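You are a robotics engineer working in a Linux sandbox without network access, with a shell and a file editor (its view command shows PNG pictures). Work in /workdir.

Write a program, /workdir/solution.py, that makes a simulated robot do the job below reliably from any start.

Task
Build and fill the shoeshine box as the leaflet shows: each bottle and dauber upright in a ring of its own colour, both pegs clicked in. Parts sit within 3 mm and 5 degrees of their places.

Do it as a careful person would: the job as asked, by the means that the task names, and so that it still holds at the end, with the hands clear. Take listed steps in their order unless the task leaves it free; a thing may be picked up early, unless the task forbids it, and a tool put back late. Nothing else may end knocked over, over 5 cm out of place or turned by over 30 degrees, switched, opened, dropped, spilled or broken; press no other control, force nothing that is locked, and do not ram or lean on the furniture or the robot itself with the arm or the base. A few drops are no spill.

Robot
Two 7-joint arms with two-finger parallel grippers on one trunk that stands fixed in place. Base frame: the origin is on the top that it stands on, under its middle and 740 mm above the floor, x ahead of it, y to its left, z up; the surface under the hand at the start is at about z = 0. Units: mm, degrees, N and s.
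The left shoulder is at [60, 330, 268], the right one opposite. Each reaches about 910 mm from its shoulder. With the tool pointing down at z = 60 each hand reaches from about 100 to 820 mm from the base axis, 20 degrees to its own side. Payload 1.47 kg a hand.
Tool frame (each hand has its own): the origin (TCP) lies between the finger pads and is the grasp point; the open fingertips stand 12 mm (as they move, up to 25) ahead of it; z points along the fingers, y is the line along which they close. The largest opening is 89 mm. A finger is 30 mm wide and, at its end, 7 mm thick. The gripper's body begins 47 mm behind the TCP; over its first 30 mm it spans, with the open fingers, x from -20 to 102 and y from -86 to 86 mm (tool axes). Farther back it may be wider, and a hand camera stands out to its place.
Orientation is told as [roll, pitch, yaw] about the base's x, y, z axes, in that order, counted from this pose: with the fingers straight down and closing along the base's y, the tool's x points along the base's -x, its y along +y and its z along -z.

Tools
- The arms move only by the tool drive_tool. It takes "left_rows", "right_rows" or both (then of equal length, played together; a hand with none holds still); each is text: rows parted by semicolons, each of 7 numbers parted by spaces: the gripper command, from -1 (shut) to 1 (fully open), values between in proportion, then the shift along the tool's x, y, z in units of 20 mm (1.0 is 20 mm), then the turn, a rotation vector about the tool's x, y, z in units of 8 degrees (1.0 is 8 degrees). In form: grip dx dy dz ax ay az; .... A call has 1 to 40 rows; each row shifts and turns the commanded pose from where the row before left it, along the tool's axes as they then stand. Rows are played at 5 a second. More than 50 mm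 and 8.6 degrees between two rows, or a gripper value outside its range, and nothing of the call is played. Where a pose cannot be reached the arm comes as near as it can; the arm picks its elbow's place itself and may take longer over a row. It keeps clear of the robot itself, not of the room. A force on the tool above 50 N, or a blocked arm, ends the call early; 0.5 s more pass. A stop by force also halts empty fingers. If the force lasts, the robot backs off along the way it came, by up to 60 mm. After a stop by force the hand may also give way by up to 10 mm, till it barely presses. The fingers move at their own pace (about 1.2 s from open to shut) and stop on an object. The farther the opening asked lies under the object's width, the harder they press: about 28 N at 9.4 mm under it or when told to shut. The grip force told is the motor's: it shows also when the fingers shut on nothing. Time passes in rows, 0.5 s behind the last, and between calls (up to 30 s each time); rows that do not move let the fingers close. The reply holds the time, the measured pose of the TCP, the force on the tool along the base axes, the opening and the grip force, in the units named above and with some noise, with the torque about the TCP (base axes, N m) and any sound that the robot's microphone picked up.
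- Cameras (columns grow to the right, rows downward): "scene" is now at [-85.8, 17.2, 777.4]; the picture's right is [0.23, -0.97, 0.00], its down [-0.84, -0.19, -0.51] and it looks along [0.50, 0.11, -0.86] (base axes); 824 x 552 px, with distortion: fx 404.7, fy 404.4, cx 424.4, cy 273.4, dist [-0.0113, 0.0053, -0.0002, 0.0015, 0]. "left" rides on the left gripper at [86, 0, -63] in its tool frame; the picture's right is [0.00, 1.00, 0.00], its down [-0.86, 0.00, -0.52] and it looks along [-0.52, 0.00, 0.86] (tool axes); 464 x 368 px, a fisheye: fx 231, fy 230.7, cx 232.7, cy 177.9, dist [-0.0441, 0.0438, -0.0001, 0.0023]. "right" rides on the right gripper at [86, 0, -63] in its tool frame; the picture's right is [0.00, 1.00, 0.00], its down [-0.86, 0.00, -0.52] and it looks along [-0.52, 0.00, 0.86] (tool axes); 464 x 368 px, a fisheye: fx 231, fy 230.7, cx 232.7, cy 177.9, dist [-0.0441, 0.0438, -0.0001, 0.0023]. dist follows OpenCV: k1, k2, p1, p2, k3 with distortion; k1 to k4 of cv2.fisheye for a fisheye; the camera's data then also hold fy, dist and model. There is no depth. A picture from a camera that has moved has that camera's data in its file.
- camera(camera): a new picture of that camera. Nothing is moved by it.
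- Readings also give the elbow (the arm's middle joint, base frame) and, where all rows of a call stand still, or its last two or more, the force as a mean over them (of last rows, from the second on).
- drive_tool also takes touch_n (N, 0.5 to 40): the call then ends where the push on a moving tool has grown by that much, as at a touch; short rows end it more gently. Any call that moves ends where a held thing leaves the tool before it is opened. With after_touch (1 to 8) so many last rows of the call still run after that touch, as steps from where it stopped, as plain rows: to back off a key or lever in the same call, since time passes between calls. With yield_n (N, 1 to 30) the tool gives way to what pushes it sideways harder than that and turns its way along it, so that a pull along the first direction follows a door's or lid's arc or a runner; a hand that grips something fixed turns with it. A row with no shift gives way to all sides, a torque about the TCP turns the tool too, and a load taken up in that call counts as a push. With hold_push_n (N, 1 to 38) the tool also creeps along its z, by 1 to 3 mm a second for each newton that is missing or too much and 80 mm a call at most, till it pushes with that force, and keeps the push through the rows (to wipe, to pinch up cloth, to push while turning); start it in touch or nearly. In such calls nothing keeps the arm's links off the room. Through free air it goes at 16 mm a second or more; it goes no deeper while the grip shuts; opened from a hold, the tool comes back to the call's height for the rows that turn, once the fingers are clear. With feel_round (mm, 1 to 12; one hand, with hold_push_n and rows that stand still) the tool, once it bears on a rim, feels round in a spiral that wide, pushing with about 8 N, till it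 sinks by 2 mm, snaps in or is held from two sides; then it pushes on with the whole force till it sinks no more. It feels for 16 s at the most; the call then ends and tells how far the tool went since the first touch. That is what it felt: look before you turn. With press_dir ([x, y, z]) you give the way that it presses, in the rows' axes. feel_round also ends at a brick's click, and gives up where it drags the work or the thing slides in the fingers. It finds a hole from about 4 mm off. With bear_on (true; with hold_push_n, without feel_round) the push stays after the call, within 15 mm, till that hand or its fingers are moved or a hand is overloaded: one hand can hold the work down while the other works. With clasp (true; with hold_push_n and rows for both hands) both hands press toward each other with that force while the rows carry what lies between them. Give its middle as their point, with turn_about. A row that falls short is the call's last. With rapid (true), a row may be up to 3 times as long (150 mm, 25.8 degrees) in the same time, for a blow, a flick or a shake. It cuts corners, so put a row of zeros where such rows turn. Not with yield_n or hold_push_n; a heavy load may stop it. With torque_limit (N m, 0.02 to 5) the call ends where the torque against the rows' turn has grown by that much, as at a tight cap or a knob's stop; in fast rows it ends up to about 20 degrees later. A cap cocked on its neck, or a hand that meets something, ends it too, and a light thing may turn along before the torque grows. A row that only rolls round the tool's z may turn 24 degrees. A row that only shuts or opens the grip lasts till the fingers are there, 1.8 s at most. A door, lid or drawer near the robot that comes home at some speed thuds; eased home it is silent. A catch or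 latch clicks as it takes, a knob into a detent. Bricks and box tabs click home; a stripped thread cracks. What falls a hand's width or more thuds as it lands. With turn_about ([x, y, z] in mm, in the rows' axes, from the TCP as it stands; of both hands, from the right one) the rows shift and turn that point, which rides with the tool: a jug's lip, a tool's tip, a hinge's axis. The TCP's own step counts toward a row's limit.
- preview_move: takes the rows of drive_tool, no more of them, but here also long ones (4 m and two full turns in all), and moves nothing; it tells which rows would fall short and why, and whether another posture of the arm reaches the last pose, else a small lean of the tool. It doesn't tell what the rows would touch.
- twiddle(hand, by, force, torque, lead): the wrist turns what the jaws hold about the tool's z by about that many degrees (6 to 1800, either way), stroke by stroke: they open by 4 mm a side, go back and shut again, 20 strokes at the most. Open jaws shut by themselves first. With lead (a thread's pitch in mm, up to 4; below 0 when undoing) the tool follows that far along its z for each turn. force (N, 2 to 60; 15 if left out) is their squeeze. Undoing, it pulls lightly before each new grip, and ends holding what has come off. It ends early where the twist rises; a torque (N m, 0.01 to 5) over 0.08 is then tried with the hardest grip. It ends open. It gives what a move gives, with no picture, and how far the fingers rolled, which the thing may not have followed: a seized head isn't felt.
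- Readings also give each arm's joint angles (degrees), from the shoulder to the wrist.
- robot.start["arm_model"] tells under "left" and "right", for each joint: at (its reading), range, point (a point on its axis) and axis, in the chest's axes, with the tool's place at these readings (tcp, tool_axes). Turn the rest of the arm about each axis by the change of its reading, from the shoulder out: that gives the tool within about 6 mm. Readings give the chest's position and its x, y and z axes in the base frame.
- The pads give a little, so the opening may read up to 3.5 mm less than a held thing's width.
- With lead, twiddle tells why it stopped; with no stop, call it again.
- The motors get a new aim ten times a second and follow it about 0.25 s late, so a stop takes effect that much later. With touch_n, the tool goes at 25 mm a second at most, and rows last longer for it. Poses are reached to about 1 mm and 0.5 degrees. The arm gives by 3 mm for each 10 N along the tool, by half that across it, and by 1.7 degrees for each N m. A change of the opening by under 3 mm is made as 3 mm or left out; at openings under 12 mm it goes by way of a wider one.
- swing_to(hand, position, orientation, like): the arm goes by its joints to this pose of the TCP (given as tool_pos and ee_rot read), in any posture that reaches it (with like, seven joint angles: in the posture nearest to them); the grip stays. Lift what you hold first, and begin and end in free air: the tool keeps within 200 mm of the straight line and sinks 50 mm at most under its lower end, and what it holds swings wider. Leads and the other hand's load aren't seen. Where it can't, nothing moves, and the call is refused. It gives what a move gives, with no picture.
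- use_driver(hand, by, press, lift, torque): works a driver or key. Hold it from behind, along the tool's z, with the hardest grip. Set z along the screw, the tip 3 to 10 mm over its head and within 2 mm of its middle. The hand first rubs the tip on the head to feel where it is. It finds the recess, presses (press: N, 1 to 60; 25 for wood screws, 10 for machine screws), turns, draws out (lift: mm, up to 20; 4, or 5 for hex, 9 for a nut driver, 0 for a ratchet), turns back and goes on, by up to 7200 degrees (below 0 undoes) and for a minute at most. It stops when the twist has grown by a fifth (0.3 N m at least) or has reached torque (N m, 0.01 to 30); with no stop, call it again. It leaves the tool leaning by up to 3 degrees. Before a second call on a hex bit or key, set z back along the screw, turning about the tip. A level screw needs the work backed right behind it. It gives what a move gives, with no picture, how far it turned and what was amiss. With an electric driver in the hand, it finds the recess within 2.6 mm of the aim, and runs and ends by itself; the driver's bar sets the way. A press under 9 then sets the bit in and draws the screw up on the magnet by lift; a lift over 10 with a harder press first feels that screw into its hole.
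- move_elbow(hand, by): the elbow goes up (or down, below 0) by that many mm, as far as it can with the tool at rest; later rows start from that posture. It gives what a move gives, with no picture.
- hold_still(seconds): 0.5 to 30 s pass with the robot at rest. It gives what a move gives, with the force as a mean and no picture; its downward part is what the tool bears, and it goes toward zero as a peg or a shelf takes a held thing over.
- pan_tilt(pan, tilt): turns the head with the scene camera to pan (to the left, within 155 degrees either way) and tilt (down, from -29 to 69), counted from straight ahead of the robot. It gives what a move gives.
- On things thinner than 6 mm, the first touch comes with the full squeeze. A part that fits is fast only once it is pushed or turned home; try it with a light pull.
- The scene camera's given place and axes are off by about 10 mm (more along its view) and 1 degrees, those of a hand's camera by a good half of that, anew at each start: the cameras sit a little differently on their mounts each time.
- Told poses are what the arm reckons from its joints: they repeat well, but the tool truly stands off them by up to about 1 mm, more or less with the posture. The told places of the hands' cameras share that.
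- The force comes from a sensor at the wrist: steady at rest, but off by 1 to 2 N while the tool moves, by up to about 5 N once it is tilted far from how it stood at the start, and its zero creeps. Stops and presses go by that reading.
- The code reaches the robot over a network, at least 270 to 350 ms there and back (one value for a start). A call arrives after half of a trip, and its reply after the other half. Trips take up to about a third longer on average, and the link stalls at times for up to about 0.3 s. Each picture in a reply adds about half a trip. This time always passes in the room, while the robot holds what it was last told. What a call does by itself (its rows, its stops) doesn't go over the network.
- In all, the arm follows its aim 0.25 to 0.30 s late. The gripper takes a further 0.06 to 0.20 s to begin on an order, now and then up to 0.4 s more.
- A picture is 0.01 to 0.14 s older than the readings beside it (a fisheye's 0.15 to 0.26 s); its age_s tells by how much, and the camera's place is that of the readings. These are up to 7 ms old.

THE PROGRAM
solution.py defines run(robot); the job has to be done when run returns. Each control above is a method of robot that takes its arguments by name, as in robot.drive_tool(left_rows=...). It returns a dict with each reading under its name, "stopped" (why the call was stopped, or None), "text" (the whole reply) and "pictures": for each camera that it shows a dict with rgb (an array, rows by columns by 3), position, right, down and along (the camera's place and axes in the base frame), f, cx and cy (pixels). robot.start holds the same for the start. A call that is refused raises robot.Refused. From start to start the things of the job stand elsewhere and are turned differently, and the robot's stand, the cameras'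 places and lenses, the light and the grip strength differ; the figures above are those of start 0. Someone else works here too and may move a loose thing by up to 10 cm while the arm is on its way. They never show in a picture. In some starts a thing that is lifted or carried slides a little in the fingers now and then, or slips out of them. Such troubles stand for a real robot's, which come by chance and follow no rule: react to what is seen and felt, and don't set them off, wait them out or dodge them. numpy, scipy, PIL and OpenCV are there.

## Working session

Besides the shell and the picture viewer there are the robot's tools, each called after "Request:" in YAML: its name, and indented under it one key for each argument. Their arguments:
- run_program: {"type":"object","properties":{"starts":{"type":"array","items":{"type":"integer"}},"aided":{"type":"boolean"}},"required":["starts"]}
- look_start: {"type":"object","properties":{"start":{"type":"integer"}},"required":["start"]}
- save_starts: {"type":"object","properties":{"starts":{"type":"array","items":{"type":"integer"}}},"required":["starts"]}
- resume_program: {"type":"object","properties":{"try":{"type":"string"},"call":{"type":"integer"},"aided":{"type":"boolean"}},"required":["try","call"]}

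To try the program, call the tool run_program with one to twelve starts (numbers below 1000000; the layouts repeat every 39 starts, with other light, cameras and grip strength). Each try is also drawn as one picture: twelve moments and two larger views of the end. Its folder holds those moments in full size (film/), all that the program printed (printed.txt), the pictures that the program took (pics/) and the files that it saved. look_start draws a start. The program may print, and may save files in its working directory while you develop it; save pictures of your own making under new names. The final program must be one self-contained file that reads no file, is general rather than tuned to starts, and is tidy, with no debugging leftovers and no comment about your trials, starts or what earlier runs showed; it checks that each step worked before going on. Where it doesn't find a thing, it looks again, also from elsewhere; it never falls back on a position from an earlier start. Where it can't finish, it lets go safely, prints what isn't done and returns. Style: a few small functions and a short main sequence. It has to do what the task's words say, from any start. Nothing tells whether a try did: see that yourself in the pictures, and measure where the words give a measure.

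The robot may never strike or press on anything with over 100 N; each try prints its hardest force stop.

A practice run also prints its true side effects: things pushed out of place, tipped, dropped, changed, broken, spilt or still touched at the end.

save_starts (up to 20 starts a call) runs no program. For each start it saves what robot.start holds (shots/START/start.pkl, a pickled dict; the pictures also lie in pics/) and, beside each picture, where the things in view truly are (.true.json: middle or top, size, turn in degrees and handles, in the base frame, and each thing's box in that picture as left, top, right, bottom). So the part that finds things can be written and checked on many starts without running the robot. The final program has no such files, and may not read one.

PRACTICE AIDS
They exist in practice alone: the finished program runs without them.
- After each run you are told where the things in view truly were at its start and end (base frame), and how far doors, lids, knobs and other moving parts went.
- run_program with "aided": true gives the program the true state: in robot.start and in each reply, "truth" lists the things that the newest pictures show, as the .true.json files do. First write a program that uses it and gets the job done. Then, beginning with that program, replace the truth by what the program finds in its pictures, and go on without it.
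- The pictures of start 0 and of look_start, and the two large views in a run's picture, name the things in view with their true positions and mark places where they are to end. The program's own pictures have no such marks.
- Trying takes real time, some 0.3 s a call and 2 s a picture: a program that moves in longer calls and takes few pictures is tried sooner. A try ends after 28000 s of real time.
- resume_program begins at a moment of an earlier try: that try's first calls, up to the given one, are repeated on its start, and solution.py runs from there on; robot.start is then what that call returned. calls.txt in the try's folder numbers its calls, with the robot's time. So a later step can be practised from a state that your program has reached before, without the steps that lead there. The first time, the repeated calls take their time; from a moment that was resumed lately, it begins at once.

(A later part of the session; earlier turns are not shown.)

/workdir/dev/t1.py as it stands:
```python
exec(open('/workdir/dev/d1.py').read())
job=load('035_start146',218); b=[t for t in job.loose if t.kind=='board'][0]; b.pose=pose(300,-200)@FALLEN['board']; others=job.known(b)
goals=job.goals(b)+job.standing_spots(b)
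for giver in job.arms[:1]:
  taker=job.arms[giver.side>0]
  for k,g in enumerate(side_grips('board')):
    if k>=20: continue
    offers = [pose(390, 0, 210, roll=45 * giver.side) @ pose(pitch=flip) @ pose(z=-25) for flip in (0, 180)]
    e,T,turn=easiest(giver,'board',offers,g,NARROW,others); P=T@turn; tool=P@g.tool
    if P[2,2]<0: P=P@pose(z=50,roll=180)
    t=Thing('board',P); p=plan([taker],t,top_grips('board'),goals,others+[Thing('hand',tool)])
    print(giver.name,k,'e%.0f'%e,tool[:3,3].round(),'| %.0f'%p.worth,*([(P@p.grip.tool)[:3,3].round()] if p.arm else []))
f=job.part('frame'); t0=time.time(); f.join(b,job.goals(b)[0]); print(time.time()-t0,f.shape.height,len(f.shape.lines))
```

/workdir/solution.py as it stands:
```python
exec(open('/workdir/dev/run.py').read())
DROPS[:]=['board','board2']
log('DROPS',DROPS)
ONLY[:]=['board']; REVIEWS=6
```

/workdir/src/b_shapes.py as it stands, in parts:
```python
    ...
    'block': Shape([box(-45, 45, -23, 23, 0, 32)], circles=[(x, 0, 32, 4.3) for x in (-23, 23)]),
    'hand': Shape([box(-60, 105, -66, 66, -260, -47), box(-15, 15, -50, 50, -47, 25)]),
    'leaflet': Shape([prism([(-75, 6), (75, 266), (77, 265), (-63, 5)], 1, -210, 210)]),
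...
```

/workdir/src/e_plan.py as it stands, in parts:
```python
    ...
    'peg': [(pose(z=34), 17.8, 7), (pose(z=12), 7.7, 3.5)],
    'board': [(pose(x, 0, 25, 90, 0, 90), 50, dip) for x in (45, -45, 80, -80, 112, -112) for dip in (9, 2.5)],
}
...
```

```bash
cd /workdir; sed -i 's/(45, -45, 80, -80, 112, -112)/(55, -55, 85, -85, 112, -112)/' src/e_plan.py; sed -i 's/box(-15, 15, -50, 50, -47, 25)/box(-30, 30, -60, 60, -47, 25)/' src/b_shapes.py; python3 dev/t1.py | cut -c1-70 | head -10; timeout 550 python3 dev/p1.py 2>&1 | tail -42 | cut -c1-200
```

```text
left 0 e12 [335.  10. 220.] | 10 [390. -16. 226.]
left 1 e12 [445.  10. 220.] | 11 [360. -16. 226.]
left 2 e11 [336.  13. 223.] | 12 [420. -16. 226.]
left 3 e12 [444.  13. 223.] | 10 [360. -16. 226.]
left 4 e12 [334.  13. 223.] | 1 [480. -18. 228.]
left 5 e11 [446.  13. 223.] | 8 [330. -18. 228.]
left 6 e11 [329.  13. 223.] | 12 [420. -16. 226.]
left 7 e12 [451.  13. 223.] | 11 [360. -16. 226.]
left 8 e12 [341.  13. 223.] | -99
left 9 e11 [439.  13. 223.] | 7 [300. -18. 228.]
Traceback (most recent call last):
  File "/workdir/dev/p1.py", line 30, in <module>
    try: job.advance(todo)
         ~~~~~~~~~~~^^^^^^
  File "/workdir/src/f_job.py", line 383, in advance
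    self.put(arm, thing)
    ~~~~~~~~^^^^^^^^^^^^
  File "/workdir/dev/p1.py", line 15, in put
    e,G,turn=easiest(arm,thing.kind,job.goals(thing),arm.grip(),NARROW,job.known(thing)); note(arm,thing,0,e,''); job.done(thing,G@turn)
                                                                                                                  ~~~~~~~~^^^^^^^^^^^^^^
  File "/workdir/src/f_job.py", line 354, in done
    self.press(thing, T)
    ~~~~~~~~~~^^^^^^^^^^
  File "/workdir/src/f_job.py", line 344, in press
    check(arm.fingers(0) or arm.travel(T) or arm.move(pose(z=20) @ T))
          ~~~~~~~~~~~^^^
  File "/workdir/src/d_arm.py", line 96, in fingers
    return self.move(self.tool)
           ~~~~~~~~~^^^^^^^^^^^
  File "/workdir/src/d_arm.py", line 82, in move
    if stopped := self.call(self.robot.drive_tool, **rows, **options):
                            ^^^^^^^^^^^^^^^^^^^^^
AttributeError: 'Fake' object has no attribute 'drive_tool'
```

```bash
cd /workdir && ls && wc -l src/*.py && cat dev/p1.py && cat dev/build.sh
```

```text
__pycache__
dev
pics
runs
shots
solution.py
src
start0
truth.py
v
   51 src/a_geo.py
  157 src/b_shapes.py
  288 src/c_see.py
  184 src/d_arm.py
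  100 src/e_plan.py
  429 src/f_job.py
 1209 total
exec(open('/workdir/dev/lib.py').read())
class Fake: pass
def fake_job(i):
    r=Fake(); r.start=pickle.load(open(f'/workdir/shots/{i}/start.pkl','rb')); job=Job(r); T=layout(i)
    job.built=[t for t in T if t.kind=='frame']; job.loose=[t for t in T if t.kind!='frame']; job.about=[Thing('rack',t.pose) for t in T if t.kind=='board']
    for t in job.loose:
        if t.kind=='peg': t.pose=pose(*t.pose[:2,3])
    job.s=''; job.park=lambda but=None:None
    def take(arm,thing,grip):
        T=thing.pose@grip.tool; arm.held,arm.pinch=inv(grip.tool),grip.width; job.e=arm.ease(T,round(grip.width+WIDE),job.known(thing)); job.g=grip; job.T=T
    def note(arm,thing,w,e,tag):
        lean=np.degrees(np.arcsin(-job.T[2,0])); own=norm(placed(job.T,[[0,25,-40],[0,-25,-40]])[:,:2]-arm.shoulder[:2],axis=1).min()
        if tag or min(e,job.e)<6 or abs(lean)>20 or own<135: job.s+=' %s%s%s:%.0f,%.0f'%(tag,thing.kind[:3],arm.name[0].upper(),job.e,e)+('/l%.0f'%lean if abs(lean)>1 else '')+('/o%.0f'%abs(job.g.tool[0,3]) if thing.kind=='board' and abs(job.g.tool[0,3])>15 else '')+('/r%.0f'%own if own<135 else '')
    def put(arm,thing):
        e,G,turn=easiest(arm,thing.kind,job.goals(thing),arm.grip(),NARROW,job.known(thing)); note(arm,thing,0,e,''); job.done(thing,G@turn)
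    def set_down(arm,thing):
        for spots in job.standing_spots,job.lying_spots:
            e,G,turn=easiest(arm,thing.kind,spots(thing),arm.grip(),NARROW,job.known(thing))
            if e>0: break
        note(arm,thing,0,e,'RELAY-'); thing.pose=G@turn
    job.take,job.put,job.set_down=take,put,set_down
    return job
if __name__=='__main__':
  for i in map(int,sys.argv[1:]) if sys.argv[1:] else range(39):
    job=fake_job(i); t0=time.time()
    for k in('board','plate','bottle','dauber','bar','peg','rest'):
        for n in range(10):
            todo=[t for t in job.loose if t.kind==k]
            if not todo: break
            try: job.advance(todo)
            except Failed as e: job.s+=' FAIL(%s %s)'%(todo[0],todo[0].pose[:2,3]); job.done(todo[0],job.goals(todo[0])[0])
    print(i,'%.0fs'%(time.time()-t0),job.s,flush=True)
#!/bin/bash
# build.sh clean | log | drops 'python list expr'
cd /workdir
case $1 in
clean) cat src/*.py > solution.py;;
log) { cat src/*.py; echo 'import pickle,glob,time,sys,os'; grep '^KIND=' dev/lib.py; tail -n +2 dev/run.py; } > solution.py;;
drops) printf '%s\n' "exec(open('/workdir/dev/run.py').read())" "DROPS[:]=$2" "log('DROPS',DROPS)" > solution.py;;
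esac
python3 -m py_compile solution.py && wc -l solution.py
```

```bash
cd /workdir && cat src/f_job.py
```

```text
# ---------------------------------------------------------------- the job

VIEWS = [(330, 560, 380, 40, -15), (470, 300, 400, 0, -20), (400, 0, 380, -10, -10), (200, 30, 380, -90, -10),
         (330, 130, 380, 90, -10), (150, 620, 360, 85, -10)]
PARK = (290, 710, 360, 60, 0)
SWEEPS = {'board': 9.5, 'plate': 5, 'bar': 4.5}
WIGGLES = [(4, (2.5, 0, 0)), (5, (0, 1.2, 0)), (8, (1, .7, 0))]
NUDGES = [*circle(0, 0, 0, 1.3, 6), *circle(0, 0, 0, 2.6, 8), (0, 0, 0)]
LET_GO = {'board': 14, 'plate': 4, 'bottle': 10, 'dauber': 10, 'bar': 4, 'peg': 13, 'rest': 4}  # this far above home at most
PRESSES = {'peg': (32, 40, 40), 'board': (10, 20, 30)}
GIVE = .25  # how far arm and pads yield sideways for each newton
REVIEWS = 8
LIKELY, SURE = 1.4, 2.1
ON_TABLE, IN_HAND, EDGE_ON = (3, 3, .7, 0, 0, 2), (.7, 1, 4, 1, 2, 1), (.3, 1, .3, .5, .3, 1)


def way_in(kind, side):
    """Steps (x, y, z, yaw, pitch, roll) from a seat: a place to look from, then the way to the seat's rim.

    Long things pass between the frame's ends at a slant, and land with one edge low.
    """
    steps = {'board': [(0, -32, 145, 18 * side), (0, -32, 65, 18 * side), (0, -7, 63, 0, 0, -7)],
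             'plate': [(0, 0, 145, 0, 12 * side), (0, 0, 58, 0, 12 * side), (0, -2.5, 31, 0, 0, -2)],
             'bar': [(0, 60 * side, 30), (0, 0, 30), (0, -2, 18, 0, 0, -3)],
             'rest': [(0, 65 * side, 24), (0, 0, 22)], 'peg': [(0, 0, 36), (0, 0, 32)]}
    return [pose(*step) for step in steps.get(kind, [(0, 0, 42), (0, 0, 38)])]


class Failed(Exception):
    pass


def check(trouble):
    if trouble:
        raise Failed(trouble)


class Job:
    def __init__(self, robot):
        self.arms = [Arm(robot, 'left', 1), Arm(robot, 'right', -1)]
        self.built, self.about = [Thing('frame', None)], [Thing('leaflet', None), Thing('block', None)]
        self.loose = ([Thing(kind, None) for kind in ('plate', 'rest', 'bar', 'board', 'board')]
                      + [Thing(kind, None, colour) for kind, colour in product(RING_Y, COLOURS)]
                      + [Thing('peg', None), Thing('peg', None)])
        self.last = None

    def known(self, but=None):
        return [t for t in self.built + self.about + self.loose if t is not but and t.pose is not None]

    def part(self, kind):
        return next(t for t in self.built + self.loose + self.about if t.kind == kind)

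    def shift_box(self, motion):
        for part in self.built:
            part.pose = motion @ part.pose

    def seats(self, thing):
        """The part that takes this thing, and the free places for it in that part's axes."""
        base = self.part('plate' if thing.kind in RING_Y else 'bar' if thing.kind in ('peg', 'rest') else 'frame')
        if base not in self.built:
            return base, []
        if thing.kind in RING_Y:
            return base, [pose(RING_X[COLOURS.index(thing.colour)], RING_Y[thing.kind], -25.5)]
        toe = 180 * (thing.kind == 'rest' and base.pose[:3, 0] @ self.part('plate').pose[:3, 0] < 0)
        places = {'board': [pose(0, 68, 12), pose(0, -68, 12, 180)], 'plate': [pose(0, 0, 37.5, yaw) for yaw in (0, 180)],
                  'bar': [pose(0, 0, 126.5)], 'peg': [pose(x, 0, -4) for x in (-134, 134)], 'rest': [pose(0, 0, 23.5, toe)]}
        return base, [T for T in places[thing.kind]
                      if all(norm((t.pose - base.pose @ T)[:3, 3]) > 20 for t in self.built if t.kind == thing.kind)]

    def goals(self, thing):
        base, places = self.seats(thing)
        return [base.pose @ T @ pose(z=8 * (thing.kind == 'peg')) for T in places]

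    def standing_spots(self, thing):
        """Free places to stand the thing on, first those from which an arm can bring it to its seat."""
        def stranded(T):
            return not plan(self.arms, Thing(thing.kind, T), top_grips(thing.kind), self.goals(thing), others).arm

        others = self.known(thing)
        return sorted(free_spots(thing, others, pose(), [0] if thing.kind in ROUND else range(0, 360, 45)), key=stranded)[:5]

    def lying_spots(self, thing):
        return free_spots(thing, self.known(thing), FALLEN[thing.kind], range(90, 271, 45))[:6] if thing.kind in FALLEN else []

    def any_spots(self, thing):
        lowest = placed(thing.pose, thing.shape.lines[:, :3])[:, 2].min()
        return free_spots(thing, self.known(thing), pose(*-thing.middle()[:2], -lowest) @ thing.pose, range(0, 360, 45))

    # ------------------------------------------------------------ looking

    def park(self, but=None):
        for arm in self.arms:
            if arm is not but and norm(between(arm.tool, arm.own(*PARK))) > 20:
                check(arm.travel(arm.own(*PARK)))

    def look_around(self):
        self.park()
        pictures = []
        for arm in self.arms:
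            for view in VIEWS:
                check(arm.swing(arm.own(*view)) or arm.fingers(89))
                pictures.append(arm.look().balance())
            check(arm.swing(arm.own(*PARK)))
        return pictures

    def look_closer(self, thing):
        def clear(T):
            hidden = any(t.hides(middle[None], (T @ CAMERA)[:3, 3])[0] for t in self.known(thing))
            return not hidden and T[2, 3] > 115 and arm.ease(T, 89, self.known()) > 5

        middle, views = thing.middle(), []
        arm = self.arms[int(middle[1] < 0)]
        for twist in 120, 60, 0, -60, -120:
            views += [*filter(clear, (downward(*middle, arm.bearing(thing.pose) + twist, lean) @ pose(30, 0, -back)
                                      for back, lean in product((130, 200), (0, -20, 20))))][:1]
        self.park(but=arm)
        return [arm.look().balance() for T in views[::1 + len(views) // 5] if not (arm.travel(T) or arm.move(T, pace=25))]

    def survey(self):
        """Find everything as it stands at the start, and how the hands' cameras sit on their mounts."""
        pictures = self.look_around()
        marks = [self.part(kind) for kind in ('frame', 'plate', 'rest')]
        for thing in marks:
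            spot(thing, pictures, self.known())
        for arm in self.arms:
            own = [p for p in pictures if p.mount is arm.mount]
            fit(dict.fromkeys(marks, (10, 10, 0, 0, 0, 5)), own, (), (14, 6, 4, 3, 2), (5, 5, 6, 1, 1, 1))
            for picture in own:
                picture.frame(89).balance()
        leaflet = self.part('leaflet')
        spot(leaflet, pictures, self.known(), (400, 900, -800, 800))
        fit({leaflet: (10, 10, 10, 2, 2, 5)}, pictures, self.known(), (14, 6, 3))
        for thing in self.loose[2:5] + [self.part('block')] + self.loose[5:]:
            if not find(thing, pictures, self.known(thing)):
                thing.pose = None
            elif thing.kind == 'board':
                self.about.append(Thing('rack', thing.pose))

    def review(self):
        """Look at everything again, and search for what is no longer where it was."""
        pictures, frame = self.look_around(), copy(self.part('frame'))
        if fit({frame: ON_TABLE}, pictures, self.known(self.part('frame')), (8, 4, 3, 2))[0] < .45:
            find(frame, pictures, [t for t in self.known() if t not in self.built])
            frame.pose = frame.pose @ pose(yaw=180 * (frame.pose[:3, 0] @ self.part('frame').pose[:3, 0] < 0))
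        self.shift_box(frame.pose @ inv(self.part('frame').pose))
        hunches = {}
        for thing in self.loose:
            before, seen = thing.pose, find(thing, pictures, self.known(thing))
            unmoved = seen and before is not None and before[2, 2] > .9 and norm((thing.pose - before)[:3, 3]) < 6
            if thing is self.last or not unmoved:
                hunches[thing], thing.pose = [T for T in (before, thing.pose) if T is not None], None
        for thing in hunches:
            self.locate(thing, pictures, hunches[thing])

    def locate(self, thing, pictures, hunches):
        """Search for a thing, and go on to the next likely place till it is seen from close by."""
        decoys, best = [], (LIKELY, None)
        while len(decoys) < 3 and best[0] < SURE:
            area = TABLE if decoys else around([hunches[0][:3, 3], self.part('frame').middle()], 330)
            score = search(thing, pictures, self.known(thing) + decoys, hunches + self.goals(thing), area)
            near = around([thing.middle()], thing.shape.radius + 80)
            score += search(thing, self.look_closer(thing) or pictures, self.known(thing), [thing.pose], near)
            best = max(best, (score, thing.pose), key=lambda b: b[0])
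            decoys.append(Thing(thing.kind, thing.pose))
        thing.pose = best[1]

    def measure(self, arm, thing, picture):
        """Find how the thing lies in the hand, also where it has slid down or swung between the fingers."""
        check(not arm.holds() and 'it has slipped out')
        slack, enough = (EDGE_ON, .4) if thing.kind == 'board' else (IN_HAND, .55 if thing.kind in ROUND else .7)
        thing.hinge = inv(arm.held) @ pose(z=15, pitch=np.degrees(np.arctan2(-arm.tool[2, 0], -arm.tool[2, 2])))
        expected = arm.tool @ arm.held
        best = .4, expected
        for slide, tilt in product((0, 8), (0, 8, -8, 16, -16, 24, -24)):
            thing.pose = expected @ thing.hinge @ pose(z=slide, pitch=tilt) @ inv(thing.hinge)
            share = fit({thing: slack}, [picture], self.known(), (10, 6, 4, 3, 2))[0]
            best = max(best, (share - .15 * bool(slide or tilt), thing.pose), key=lambda b: b[0])
            if best[0] > enough:
                break
        thing.pose, arm.held = best[1], inv(arm.tool) @ best[1]

    def watch(self, arm, thing, base, pictures):
        """Measure the held thing and, also in the earlier pictures, the part that takes it. Gives whether that is seen."""
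        def fitted(reaches):
            seen = copy(base)
            return fit({seen: ON_TABLE}, pictures, others, reaches)[0] - .08 * (len(reaches) > 3), seen.pose

        picture, others = arm.look(), [t for t in self.known(thing) if t is not base]
        self.measure(arm, thing, picture)
        picture.open = picture.beside([thing])
        pictures.append(picture)
        share, T = max(fitted((6, 3, 2)), fitted((13, 6, 3, 2)), key=lambda f: f[0])
        if share > .3:
            self.shift_box(T @ inv(base.pose))
        return share > .3

    # ------------------------------------------------------------ taking and setting down

    def take(self, arm, thing, grip):
        T, again, self.last = thing.pose @ grip.tool, thing is self.last, thing
        arm.opening, arm.pinch = grip.width + WIDE, grip.width
        check(arm.travel(backed(T), T) or arm.move(pose(z=max(10, 95 - T[2, 3])) @ backed(T)))
        if fit({thing.level(): ON_TABLE}, [arm.look()], self.known(), (16, 6, 3, 2))[0] < .42:
            thing.pose = T @ inv(grip.tool)
            check(not again and 'it is not seen where it was')
        if arm.lower(thing.pose @ grip.tool, 5, 5, [backed(thing.pose @ grip.tool)]) > 4:
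            arm.barred.append(T)
            raise Failed('the hand does not get down to it')
        arm.fingers(0)
        if not -5 < arm.width - grip.width < 3:
            arm.fingers(grip.width + WIDE)
            raise Failed('the fingers missed it')
        arm.held = inv(arm.tool) @ thing.pose

    def carry(self, arm, thing, places):
        """Bring the held thing to above the easiest of these places, and count it as there. Gives whether one is in reach."""
        ease, goal, turn = easiest(arm, thing.kind, places, arm.grip(), NARROW, self.known(thing))
        if ease <= 0:
            return False
        trouble = arm.travel(goal @ turn @ inv(arm.held))
        if trouble == OUT_OF_REACH:
            return self.carry(arm, thing, places)
        check(trouble)
        self.measure(arm, thing, arm.look())
        thing.pose = goal @ turn
        return True

    def set_down(self, arm, thing):
        """Put the held thing on a free place of the table: standing, or else lying, or else tilted as it was."""
        there = any(self.carry(arm, thing, spots(thing)) for spots in (self.standing_spots, self.lying_spots, self.any_spots))
        check(not there and 'there is no room to set it down')
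        T = thing.pose @ inv(arm.held)
        check(arm.move(pose(z=45) @ T, pace=30))
        left = arm.lower(pose(z=-1) @ T, 3, 2)
        check(arm.fingers(arm.pinch + WIDE) or arm.rise() or left > 6 and 'it touched down early')

    def drag(self, thing):
        """Draw a thing that no grip reaches to a better place, with the shut fingertips on top of it."""
        arm, route = plan_drag(self.arms, thing, self.known(thing))
        check(not arm and 'no hand reaches it')
        self.park(but=arm)
        check(arm.fingers(0) or arm.travel(*route) or arm.move(pose(z=50) @ route[0]))
        self.last = thing
        arm.barred.append(route[0])
        check(arm.lower(pose(z=-6) @ route[0], 3) < 1 and 'it is not felt there')
        arm.wipe(*[arm.tool] * 3, route[-1] @ inv(route[0]) @ arm.tool, pace=4)
        check(arm.move(pose(z=20) @ arm.tool, pace=5) or 'it had to be drawn clear first')

    def hand_over(self, giver, board):
        """Tilt a board that lay flat, high over the table, for the other hand to take by its upper edge. Gives that arm."""
        offers = [pose(390, 0, 210, roll=45 * giver.side) @ pose(pitch=flip) @ pose(z=-25) for flip in (0, 180)]
        check(not self.carry(giver, board, offers) and 'it cannot be handed over')
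        check(giver.move(board.pose @ inv(giver.held)))
        if board.pose[2, 2] < 0:
            board.pose = board.pose @ pose(z=board.shape.height, roll=180)
        taker, things = self.arms[giver.side > 0], self.known() + [Thing('hand', giver.tool)]
        best = plan([taker], board, top_grips('board'), self.goals(board) + self.standing_spots(board), things)
        check(not best.arm and 'the other hand does not reach it')
        self.take(*best[1:])
        giver.fingers(giver.pinch + WIDE)
        self.park(but=taker)
        return taker

    # ------------------------------------------------------------ putting in

    def approach(self, arm, thing):
        """Carry the held thing to above its easiest seat. Gives that seat, the thing's turn there and the way in."""
        def route(way):
            return [goal @ step @ turn @ inv(arm.held) for step in (*way, pose())]

        base, _ = self.seats(thing)
        ease, goal, turn = easiest(arm, thing.kind, self.goals(thing), arm.grip(), NARROW, self.known(thing))
        check(ease < -10 and OUT_OF_REACH)
        way = max([way_in(thing.kind, side) for side in (1, -1)],
                  key=lambda way: sum(arm.ease(T, 20, self.about) for T in route(way)))
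        trouble = arm.travel(*route(way))
        if trouble == OUT_OF_REACH:
            return self.approach(arm, thing)
        check(trouble)
        return base, inv(base.pose) @ goal @ pose(z=-8 * (thing.kind == 'peg')), turn, way

    def sweep(self, arm, thing, seat, unloaded):
        """Land with the low edge in the opening and wipe it to the far side, which brings the light box into line."""
        arm.wipe(*[arm.tool] * 8, pose(*seat[:3, 1] * SWEEPS[thing.kind]) @ arm.tool)
        felt = inv(seat) @ pose(*GIVE * (arm.force - unloaded)[:2]) @ arm.tool @ arm.held
        self.shift_box(seat @ pose(felt[0, 3], felt[1, 3] - .7, yaw=wrapped(2 * yaw_of(felt)) / 2) @ inv(seat))
        return felt[2, 3]

    def sink(self, arm, thing, home):
        """Lower the held thing till the tool is at home, feeling for the opening. Gives whether it got there."""
        def aside(shift):
            return pose(*self.part('frame').pose[:3, :3] @ shift)

        aim = pose(z=-2) @ home
        arm.lower(aim, 4)
        for attempt in WIGGLES if thing.kind in SWEEPS else [3, 4] if thing.kind == 'peg' else NUDGES:
            if arm.tool[2, 3] - home[2, 3] < LET_GO[thing.kind]:
                break
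            if thing.kind in SWEEPS:
                force, shift = attempt
                arm.wipe(aside(shift) @ arm.tool, inv(aside(shift)) @ arm.tool, *[arm.tool] * 5, force=force)
            elif thing.kind == 'peg':
                arm.wipe(arm.tool, force=9, feel_round=attempt)
                arm.lower(pose(z=aim[2, 3] - arm.tool[2, 3]) @ arm.tool, 6)
            else:
                lifted = pose(z=arm.tool[2, 3] - aim[2, 3] + 3) @ aim
                arm.move(pose(z=3) @ arm.tool, aside(attempt) @ lifted, aside(attempt) @ aim, pace=3.5, touch_n=5)
        return arm.tool[2, 3] - home[2, 3] < LET_GO[thing.kind]

    def insert(self, arm, thing, base, seat, turn, way):
        """One attempt, from high above, to bring the held thing into its seat. Gives whether it is seen there."""
        def over(step):
            return base.pose @ seat @ step @ turn @ inv(arm.held)

        pictures = []
        for steps in way[:1], way[1:]:
            check(not self.watch(arm, thing, base, pictures) and len(pictures) == 2 and 'the box is not seen')
            unloaded = arm.force
            arm.move(*map(over, steps), pace=5, touch_n=5)
            if norm((arm.tool - over(steps[-1]))[:3, 3]) > 6:
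                return False
        if thing.kind in SWEEPS:
            depth = self.sweep(arm, thing, base.pose @ seat, unloaded)
            arm.move(over(pose(z=depth)), pace=2)
        if self.sink(arm, thing, over(pose())):
            self.watch(arm, thing, base, [])
            return apart(thing.shape, base.pose @ seat @ turn, thing.pose) < LET_GO[thing.kind] + 3

    def put(self, arm, thing):
        for _ in range(3):
            base, seat, turn, way = self.approach(arm, thing)
            if self.insert(arm, thing, base, seat, turn, way):
                check(arm.fingers(arm.pinch + NARROW) or arm.rise())
                return self.done(thing, base.pose @ seat @ turn)
            check(arm.move(pose(z=25) @ arm.tool, pace=8) or not arm.holds() and 'it has slipped out')
        raise Failed('it does not go in')

    def press(self, thing, home):
        """Press a thing that sits in its seat with the shut fingertips, till it clicks or is felt to be at home."""
        _, arm, (T,) = fingertips(self.arms, [placed(home, [0, 0, thing.shape.height])], self.known(thing))
        self.park(but=arm)
        check(arm.fingers(0) or arm.travel(T) or arm.move(pose(z=20) @ T))
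        for force in PRESSES[thing.kind]:
            left = arm.lower(pose(z=-20) @ T, force, 2.5) - 20
            if abs(left) < 2.7 or arm.reply.get('heard') == 'snap':
                return check(arm.rise())
            check(left < 0 and 'it is not felt in its seat' or arm.move(pose(z=left + 4) @ T, pace=5))
        raise Failed('it does not go home')

    def done(self, thing, T):
        if thing.kind in PRESSES:
            self.press(thing, T)
        if thing.kind == 'board':
            self.part('frame').join(thing, T)
        thing.pose = T
        self.loose.remove(thing)
        self.built.append(thing)

    # ------------------------------------------------------------ the steps

    def advance(self, things):
        """Bring one of these things to its seat, or else to where it is easier to take."""
        for thing in things:
            base, seats = self.seats(thing)
            for T in [base.pose @ seat @ turn for seat in seats for turn in turns(thing.kind)]:
                if apart(thing.shape, T, thing.pose) < (LET_GO['peg'] if thing.kind == 'peg' else 5):
                    return self.done(thing, T)
        for kinds, goals in ([top_grips], self.goals), ([top_grips, side_grips], self.standing_spots), ([side_grips], self.lying_spots):
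            best = max((plan(self.arms, t, [g for grips in kinds for g in grips(t.kind)], goals(t), self.known()) for t in things),
                       key=lambda p: p.worth)
            if best.arm:
                break
        _, arm, thing, grip = best
        if not arm:
            return self.drag(thing)
        self.park(but=arm)
        self.take(arm, thing, grip)
        if thing.kind == 'board' and goals == self.lying_spots:
            self.put(self.hand_over(arm, thing), thing)
        elif goals == self.goals:
            self.put(arm, thing)
        else:
            self.set_down(arm, thing)

    def free_hands(self):
        for arm in self.arms:
            if arm.holds():
                self.park(but=arm)
                self.set_down(arm, self.last)
            check(arm.rise())

    def build(self, kind):
        """Put in all things of a kind, looking again after each trouble. Gives whether they are all in."""
        upset, reviews = any(t.pose is None for t in self.loose), 0
        for _ in range(40):
            todo = [t for t in self.loose if t.kind == kind]
            if not todo or reviews + upset > REVIEWS:
                return not todo
            try:
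                reviews += upset
                self.free_hands()
                if upset:
                    self.review()
                upset, found = False, [t for t in todo if t.pose is not None]
                check(not found and 'it is not found')
                self.advance(found)
            except Failed as failure:
                upset = upset or str(failure) != OUT_OF_REACH
                print(f'{kind}: {failure}')

    def finish(self):
        """Let go, take the hands away and tell what is left."""
        try:
            self.free_hands()
            self.park()
        except Failed as failure:
            print(f'the hands are not parked: {failure}')
        print('not done: ' + ', '.join(map(str, self.loose)) if self.loose else 'the box is built and filled')


def run(robot):
    job = Job(robot)
    job.survey()
    for kind in 'board', 'plate', 'bottle', 'dauber', 'bar', 'peg', 'rest':
        if not job.build(kind):
            break
    job.finish()
```

```bash
cd /workdir && cat src/a_geo.py src/b_shapes.py
```

```text
"""Build and fill the shoeshine box with two arms. Lengths are in mm, angles in degrees."""
from collections import namedtuple
from copy import copy
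from functools import cache
from itertools import product

import cv2
import numpy as np
from numpy.linalg import inv, norm
from scipy import ndimage
from scipy.spatial import ConvexHull, distance
from scipy.spatial.transform import Rotation


# ---------------------------------------------------------------- geometry

def pose(x=0, y=0, z=0, yaw=0, pitch=0, roll=0):
    T = np.eye(4)
    T[:3, :3] = Rotation.from_euler('xyz', [roll, pitch, yaw], degrees=True).as_matrix()
    T[:3, 3] = x, y, z
    return T


def screw(step):
    """The pose that shifts by step[:3] and turns by the rotation vector step[3:]."""
    T = np.eye(4)
    T[:3, :3], T[:3, 3] = cv2.Rodrigues(np.radians(step[3:]))[0], step[:3]
    return T


def between(A, B):
    """The step, in A's axes, that leads from pose A to pose B."""
    T = inv(A) @ B
    return np.r_[T[:3, 3], Rotation.from_matrix(T[:3, :3]).as_rotvec(degrees=True)]


def placed(T, points):
    return np.asarray(points) @ T[:3, :3].T + T[:3, 3]


def yaw_of(T):
    return np.degrees(np.arctan2(T[1, 0], T[0, 0]))


def wrapped(angle):
    return (angle + 180) % 360 - 180


def downward(x, y, z, yaw=0, lean=0):
    """A tool pose with the fingers down, the camera towards yaw and the hand leaning that way."""
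    return pose(x, y, z, yaw, lean, 180)


# ---------------------------------------------------------------- shapes

def prism(outline, axis, low, high):
    return np.array([np.insert(np.array(outline, float), axis, v, 1) for v in (low, high)])


def box(x0, x1, y0, y1, z0, z1):
    return prism([(x0, y0), (x1, y0), (x1, y1), (x0, y1)], 2, z0, z1)


def mirrored(prisms, axis):
    return prisms + [p * np.where(np.arange(3) == axis, -1, 1) for p in prisms]


def circle(x, y, z, radius, count):
    a = np.arange(count) * 2 * np.pi / count
    return np.c_[x + radius * np.cos(a), y + radius * np.sin(a), z + 0 * a]


def along(a, b, step=3):
    """Points on the line from a to b, each with the line's direction."""
    a, b = np.array([a, b], float)
    count = max(1, int(norm(b - a) / step))
    return np.c_[a + np.outer((np.arange(count) + .5) / count, b - a), np.tile((b - a) / norm(b - a), (count, 1))]


class Shape:
    """Convex prisms, a turned profile of (radius, height) about an upright axis, and drawn marks."""

    def __init__(self, prisms=(), profile=(), axis=(0, 0), circles=(), lines=()):
        self.axis, self.circles = np.r_[axis, 0], circles
        self.bands = [(a, b) for a, b in zip(profile, profile[1:]) if b[1] > a[1]]
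        self.solids = list(prisms) + [np.array([circle(*axis, z, r, 16) for r, z in band]) for band in self.bands]
        self.planes = np.array([np.resize(np.unique(ConvexHull(np.vstack(s)).equations.round(5), axis=0),
                                          (18 if profile else 8, 4)) for s in self.solids])
        edges = [along(*ends) for p in prisms for i in range(p.shape[1])
                 for ends in (p[0, [i - 1, i]], p[1, [i - 1, i]], p[:, i])]
        marks = [along(*ends) for ends in lines]
        for x, y, z, r in list(circles) + [(*axis, z, r) for r, z in profile]:
            rim = circle(x, y, z, r, max(16, int(2 * r)))
            marks.append(np.c_[rim, np.cross([0, 0, 1], rim - [x, y, z]) / r])
        self.lines = np.vstack([e[self.creased(e)] for e in edges] + marks)
        self.radius, self.height = norm(self.lines[:, :2], axis=1).max(), self.lines[:, 2].max()

    def depth(self, points):
        """How far the points lie outside each face of each solid."""
        return np.tensordot(points, self.planes[..., :3], (-1, 2)) + self.planes[..., 3]

    def contains(self, points, margin=0):
        inside = (self.depth(points) <= -margin).all(-1).any(-1)
        for x, y, _, radius in self.circles:
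            inside &= np.hypot(points[..., 0] - x, points[..., 1] - y) > radius + margin
        return inside

    def creased(self, edge):
        """Which points of an edge lie neither inside the shape nor on a flat face of it."""
        side = np.cross(edge[0, 3:], [.31, .53, .79])
        probes = circle(0, 0, 0, .2 / norm(side), 36) @ [side, np.cross(edge[0, 3:], side), side]
        count = (self.depth(edge[:, None, :3] + probes) < 0).all(3).any(2).sum(1)
        return (abs(count - 18) > 2) & (count < 35)

    def hides(self, points, eye):
        a, b = self.depth(points) + .25, self.depth(eye) + .25
        t = a / (a - b + 1e-9)
        enter, leave = np.where(a > 0, np.where(b > 0, 2, t), 0), np.where(b > 0, t, 1)
        return (enter.max(2) < leave.min(2)).any(1)

    def edges(self, eye):
        """Points and directions of the edges and outlines that are seen from the eye."""
        found = [self.lines]
        x, y, z = eye - self.axis
        for (r0, z0), (r1, z1) in self.bands:
            spread = np.arccos(np.clip((r0 + (r1 - r0) * (z - z0) / (z1 - z0)) / np.hypot(x, y), -1, 1))
            for a in np.arctan2(y, x) + np.array([spread, -spread]):
                found.append(along(*[self.axis + [r * np.cos(a), r * np.sin(a), h] for r, h in ((r0, z0), (r1, z1))], 2))
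        found = np.vstack(found)
        return found[~self.hides(found[:, :3], eye)]


def apart(shape, A, B):
    """The most that a point of the shape moves between two poses."""
    return norm(placed(A - B, shape.lines[:, :3]), axis=1).max()


def frame_shape():
    wall = prism([(-80, 0), (80, 0), (80, 65), (43, 136), (-43, 136), (-80, 65)], 0, 126, 142)
    horn = prism([(20.6, 136), (43, 136), (35.7, 150), (20.6, 150)], 0, 126, 142)
    ribs = [box(116, 126, 72.8, 78.8, 12, 62), box(116, 126, 57.2, 63.2, 12, 62)]
    end = [wall, box(116, 126, -57.2, 57.2, 12, 37.5)] + mirrored([horn] + ribs, 1)
    return Shape(mirrored(end, 0) + [box(-126, 126, -80, 80, 0, 12)], circles=[(x, 0, 136, 4.3) for x in (-134, 134)])


def rest_shape():
    outline = [(-104.1, -1.7, .3), (-101.5, -11, 10.4), (-96, -18.1, 17.9), (-89, -22.9, 22.8), (-80, -26.1, 26.3),
               (-65, -26.3, 27.3), (-45, -24.1, 28), (-25, -21.6, 28.8), (-10, -22.1, 29.7), (5, -25.9, 31.9),
               (20, -30.2, 33.9), (35, -33.8, 34.3), (50, -35, 32.6), (65, -36, 29.8), (78, -35.2, 24.6),
               (90, -29.9, 15.9), (99, -22, 6.3), (104.1, -11, -3.7)]
    sole = [prism([(a[0], a[1]), (b[0], b[1]), (b[0], b[2]), (a[0], a[2])], 2, 0, 16.3)
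            for a, b in zip(outline, outline[1:])]
    slot = box(-25.55, 25.55, -7.7, 7.7, 0, 16.3)[1]
    return Shape(sole + [box(-47.8, -36.3, -20.2, 20.2, 16.3, 27.3)], lines=[slot[[i - 1, i]] for i in range(4)])


RING_X = (-87, -29, 29, 87)
RING_Y = {'bottle': 27, 'dauber': -35}
SHAPES = {
    'frame': frame_shape(),
    'board': Shape([box(-125.5, 125.5, -4, 4, 0, 50)]),
    'plate': Shape([box(-125, 125, -55.25, 55.25, 0, 8)], [(6, 8), (6, 15), (7.8, 15), (7.8, 32)], (0, -7),
                   [(x, RING_Y[kind], 8, r) for x in RING_X for kind, r in (('bottle', 24.85), ('dauber', 18.7))]),
    'bottle': Shape(profile=[(17.8, 1), (17.8, 16.8), (17.8, 41.6), (17.8, 56), (14.85, 63.3), (14.85, 87)]),
    'dauber': Shape(profile=[(9.6, 0), (9.6, 15.7), (11.8, 15.7), (11.8, 42), (7.2, 55), (8.6, 58), (8.6, 84), (6.1, 86)]),
    'bar': Shape([box(-148, 148, -20, 20, 9.5, 23.5), box(-24.7, 24.7, -6.8, 6.8, 23.5, 38)]
                 + mirrored([box(109, 125, -19, 19, 0, 9.5)], 0), circles=[(x, 0, 23.5, 4.3) for x in (-134, 134)]),
    'peg': Shape(profile=[(3.85, 0), (3.85, 28.5), (8.9, 28.5), (8.9, 39), (7, 41)]),
    'rest': rest_shape(),
    'rack': Shape([box(-90, 90, -13, 13, -6, 0)] + mirrored([box(-90, 90, 5, 13, 0, 14)], 1)),
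    'block': Shape([box(-45, 45, -23, 23, 0, 32)], circles=[(x, 0, 32, 4.3) for x in (-23, 23)]),
    'hand': Shape([box(-60, 105, -66, 66, -260, -47), box(-30, 30, -60, 60, -47, 25)]),
    'leaflet': Shape([prism([(-75, 6), (75, 266), (77, 265), (-63, 5)], 1, -210, 210)]),
}


def balls(x0, x1, y0, y1, z0, z1, radius):
    """Balls (x, y, z, radius) that fill a box."""
    rows = [np.linspace(a + radius, b - radius, int(np.ceil((b - a - 2 * radius) / radius / 1.5)) + 1)
            for a, b in ((x0, x1), (y0, y1), (z0, z1))]
    return np.array(list(product(*rows, [radius])))


def moved(T, spheres):
    return np.c_[placed(T, spheres[:, :3]), spheres[:, 3]]


def tip_ahead(opening):
    return np.interp(opening, [20, 40, 64, 89], [25, 24.5, 21, 12])


@cache
def hand_balls(opening):
    w, tip = opening / 2, tip_ahead(opening)
    finger = np.vstack([balls(-15, 15, w, w + 8, tip - 42, tip, 4), balls(-15, 15, w, w + 22, tip - 58, tip - 38, 8),
                        balls(-10, 10, w + 4, w + 41, -85, tip - 50, 10)])
    return np.vstack([finger, finger * [1, -1, 1, 1], balls(-22, 33, -50, 50, -85, -47, 12),
                      balls(-39, 39, -52, 52, -260, -70, 39), balls(-59, -31, -22, 22, -126, -78, 12),
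                      balls(72, 104, -22, 22, -104, -61, 12), balls(40, 80, -15, 15, -130, -95, 15)])


def rod(a, b, radius):
    return np.array([[*p, radius] for p in np.linspace(a, b, int(norm(np.subtract(b, a)) / radius * 1.5) + 2)])


MAST = np.vstack([rod((0, 0, 0), (0, 0, 10), 50), balls(-110, 60, -28, 28, 40, 104, 14), rod((-10, 0, 90), (-70, 0, 750), 22)])

COLUMNS = np.vstack([rod((60, y, 0), (60, y, 300), 56) for y in (330, -330)])
```

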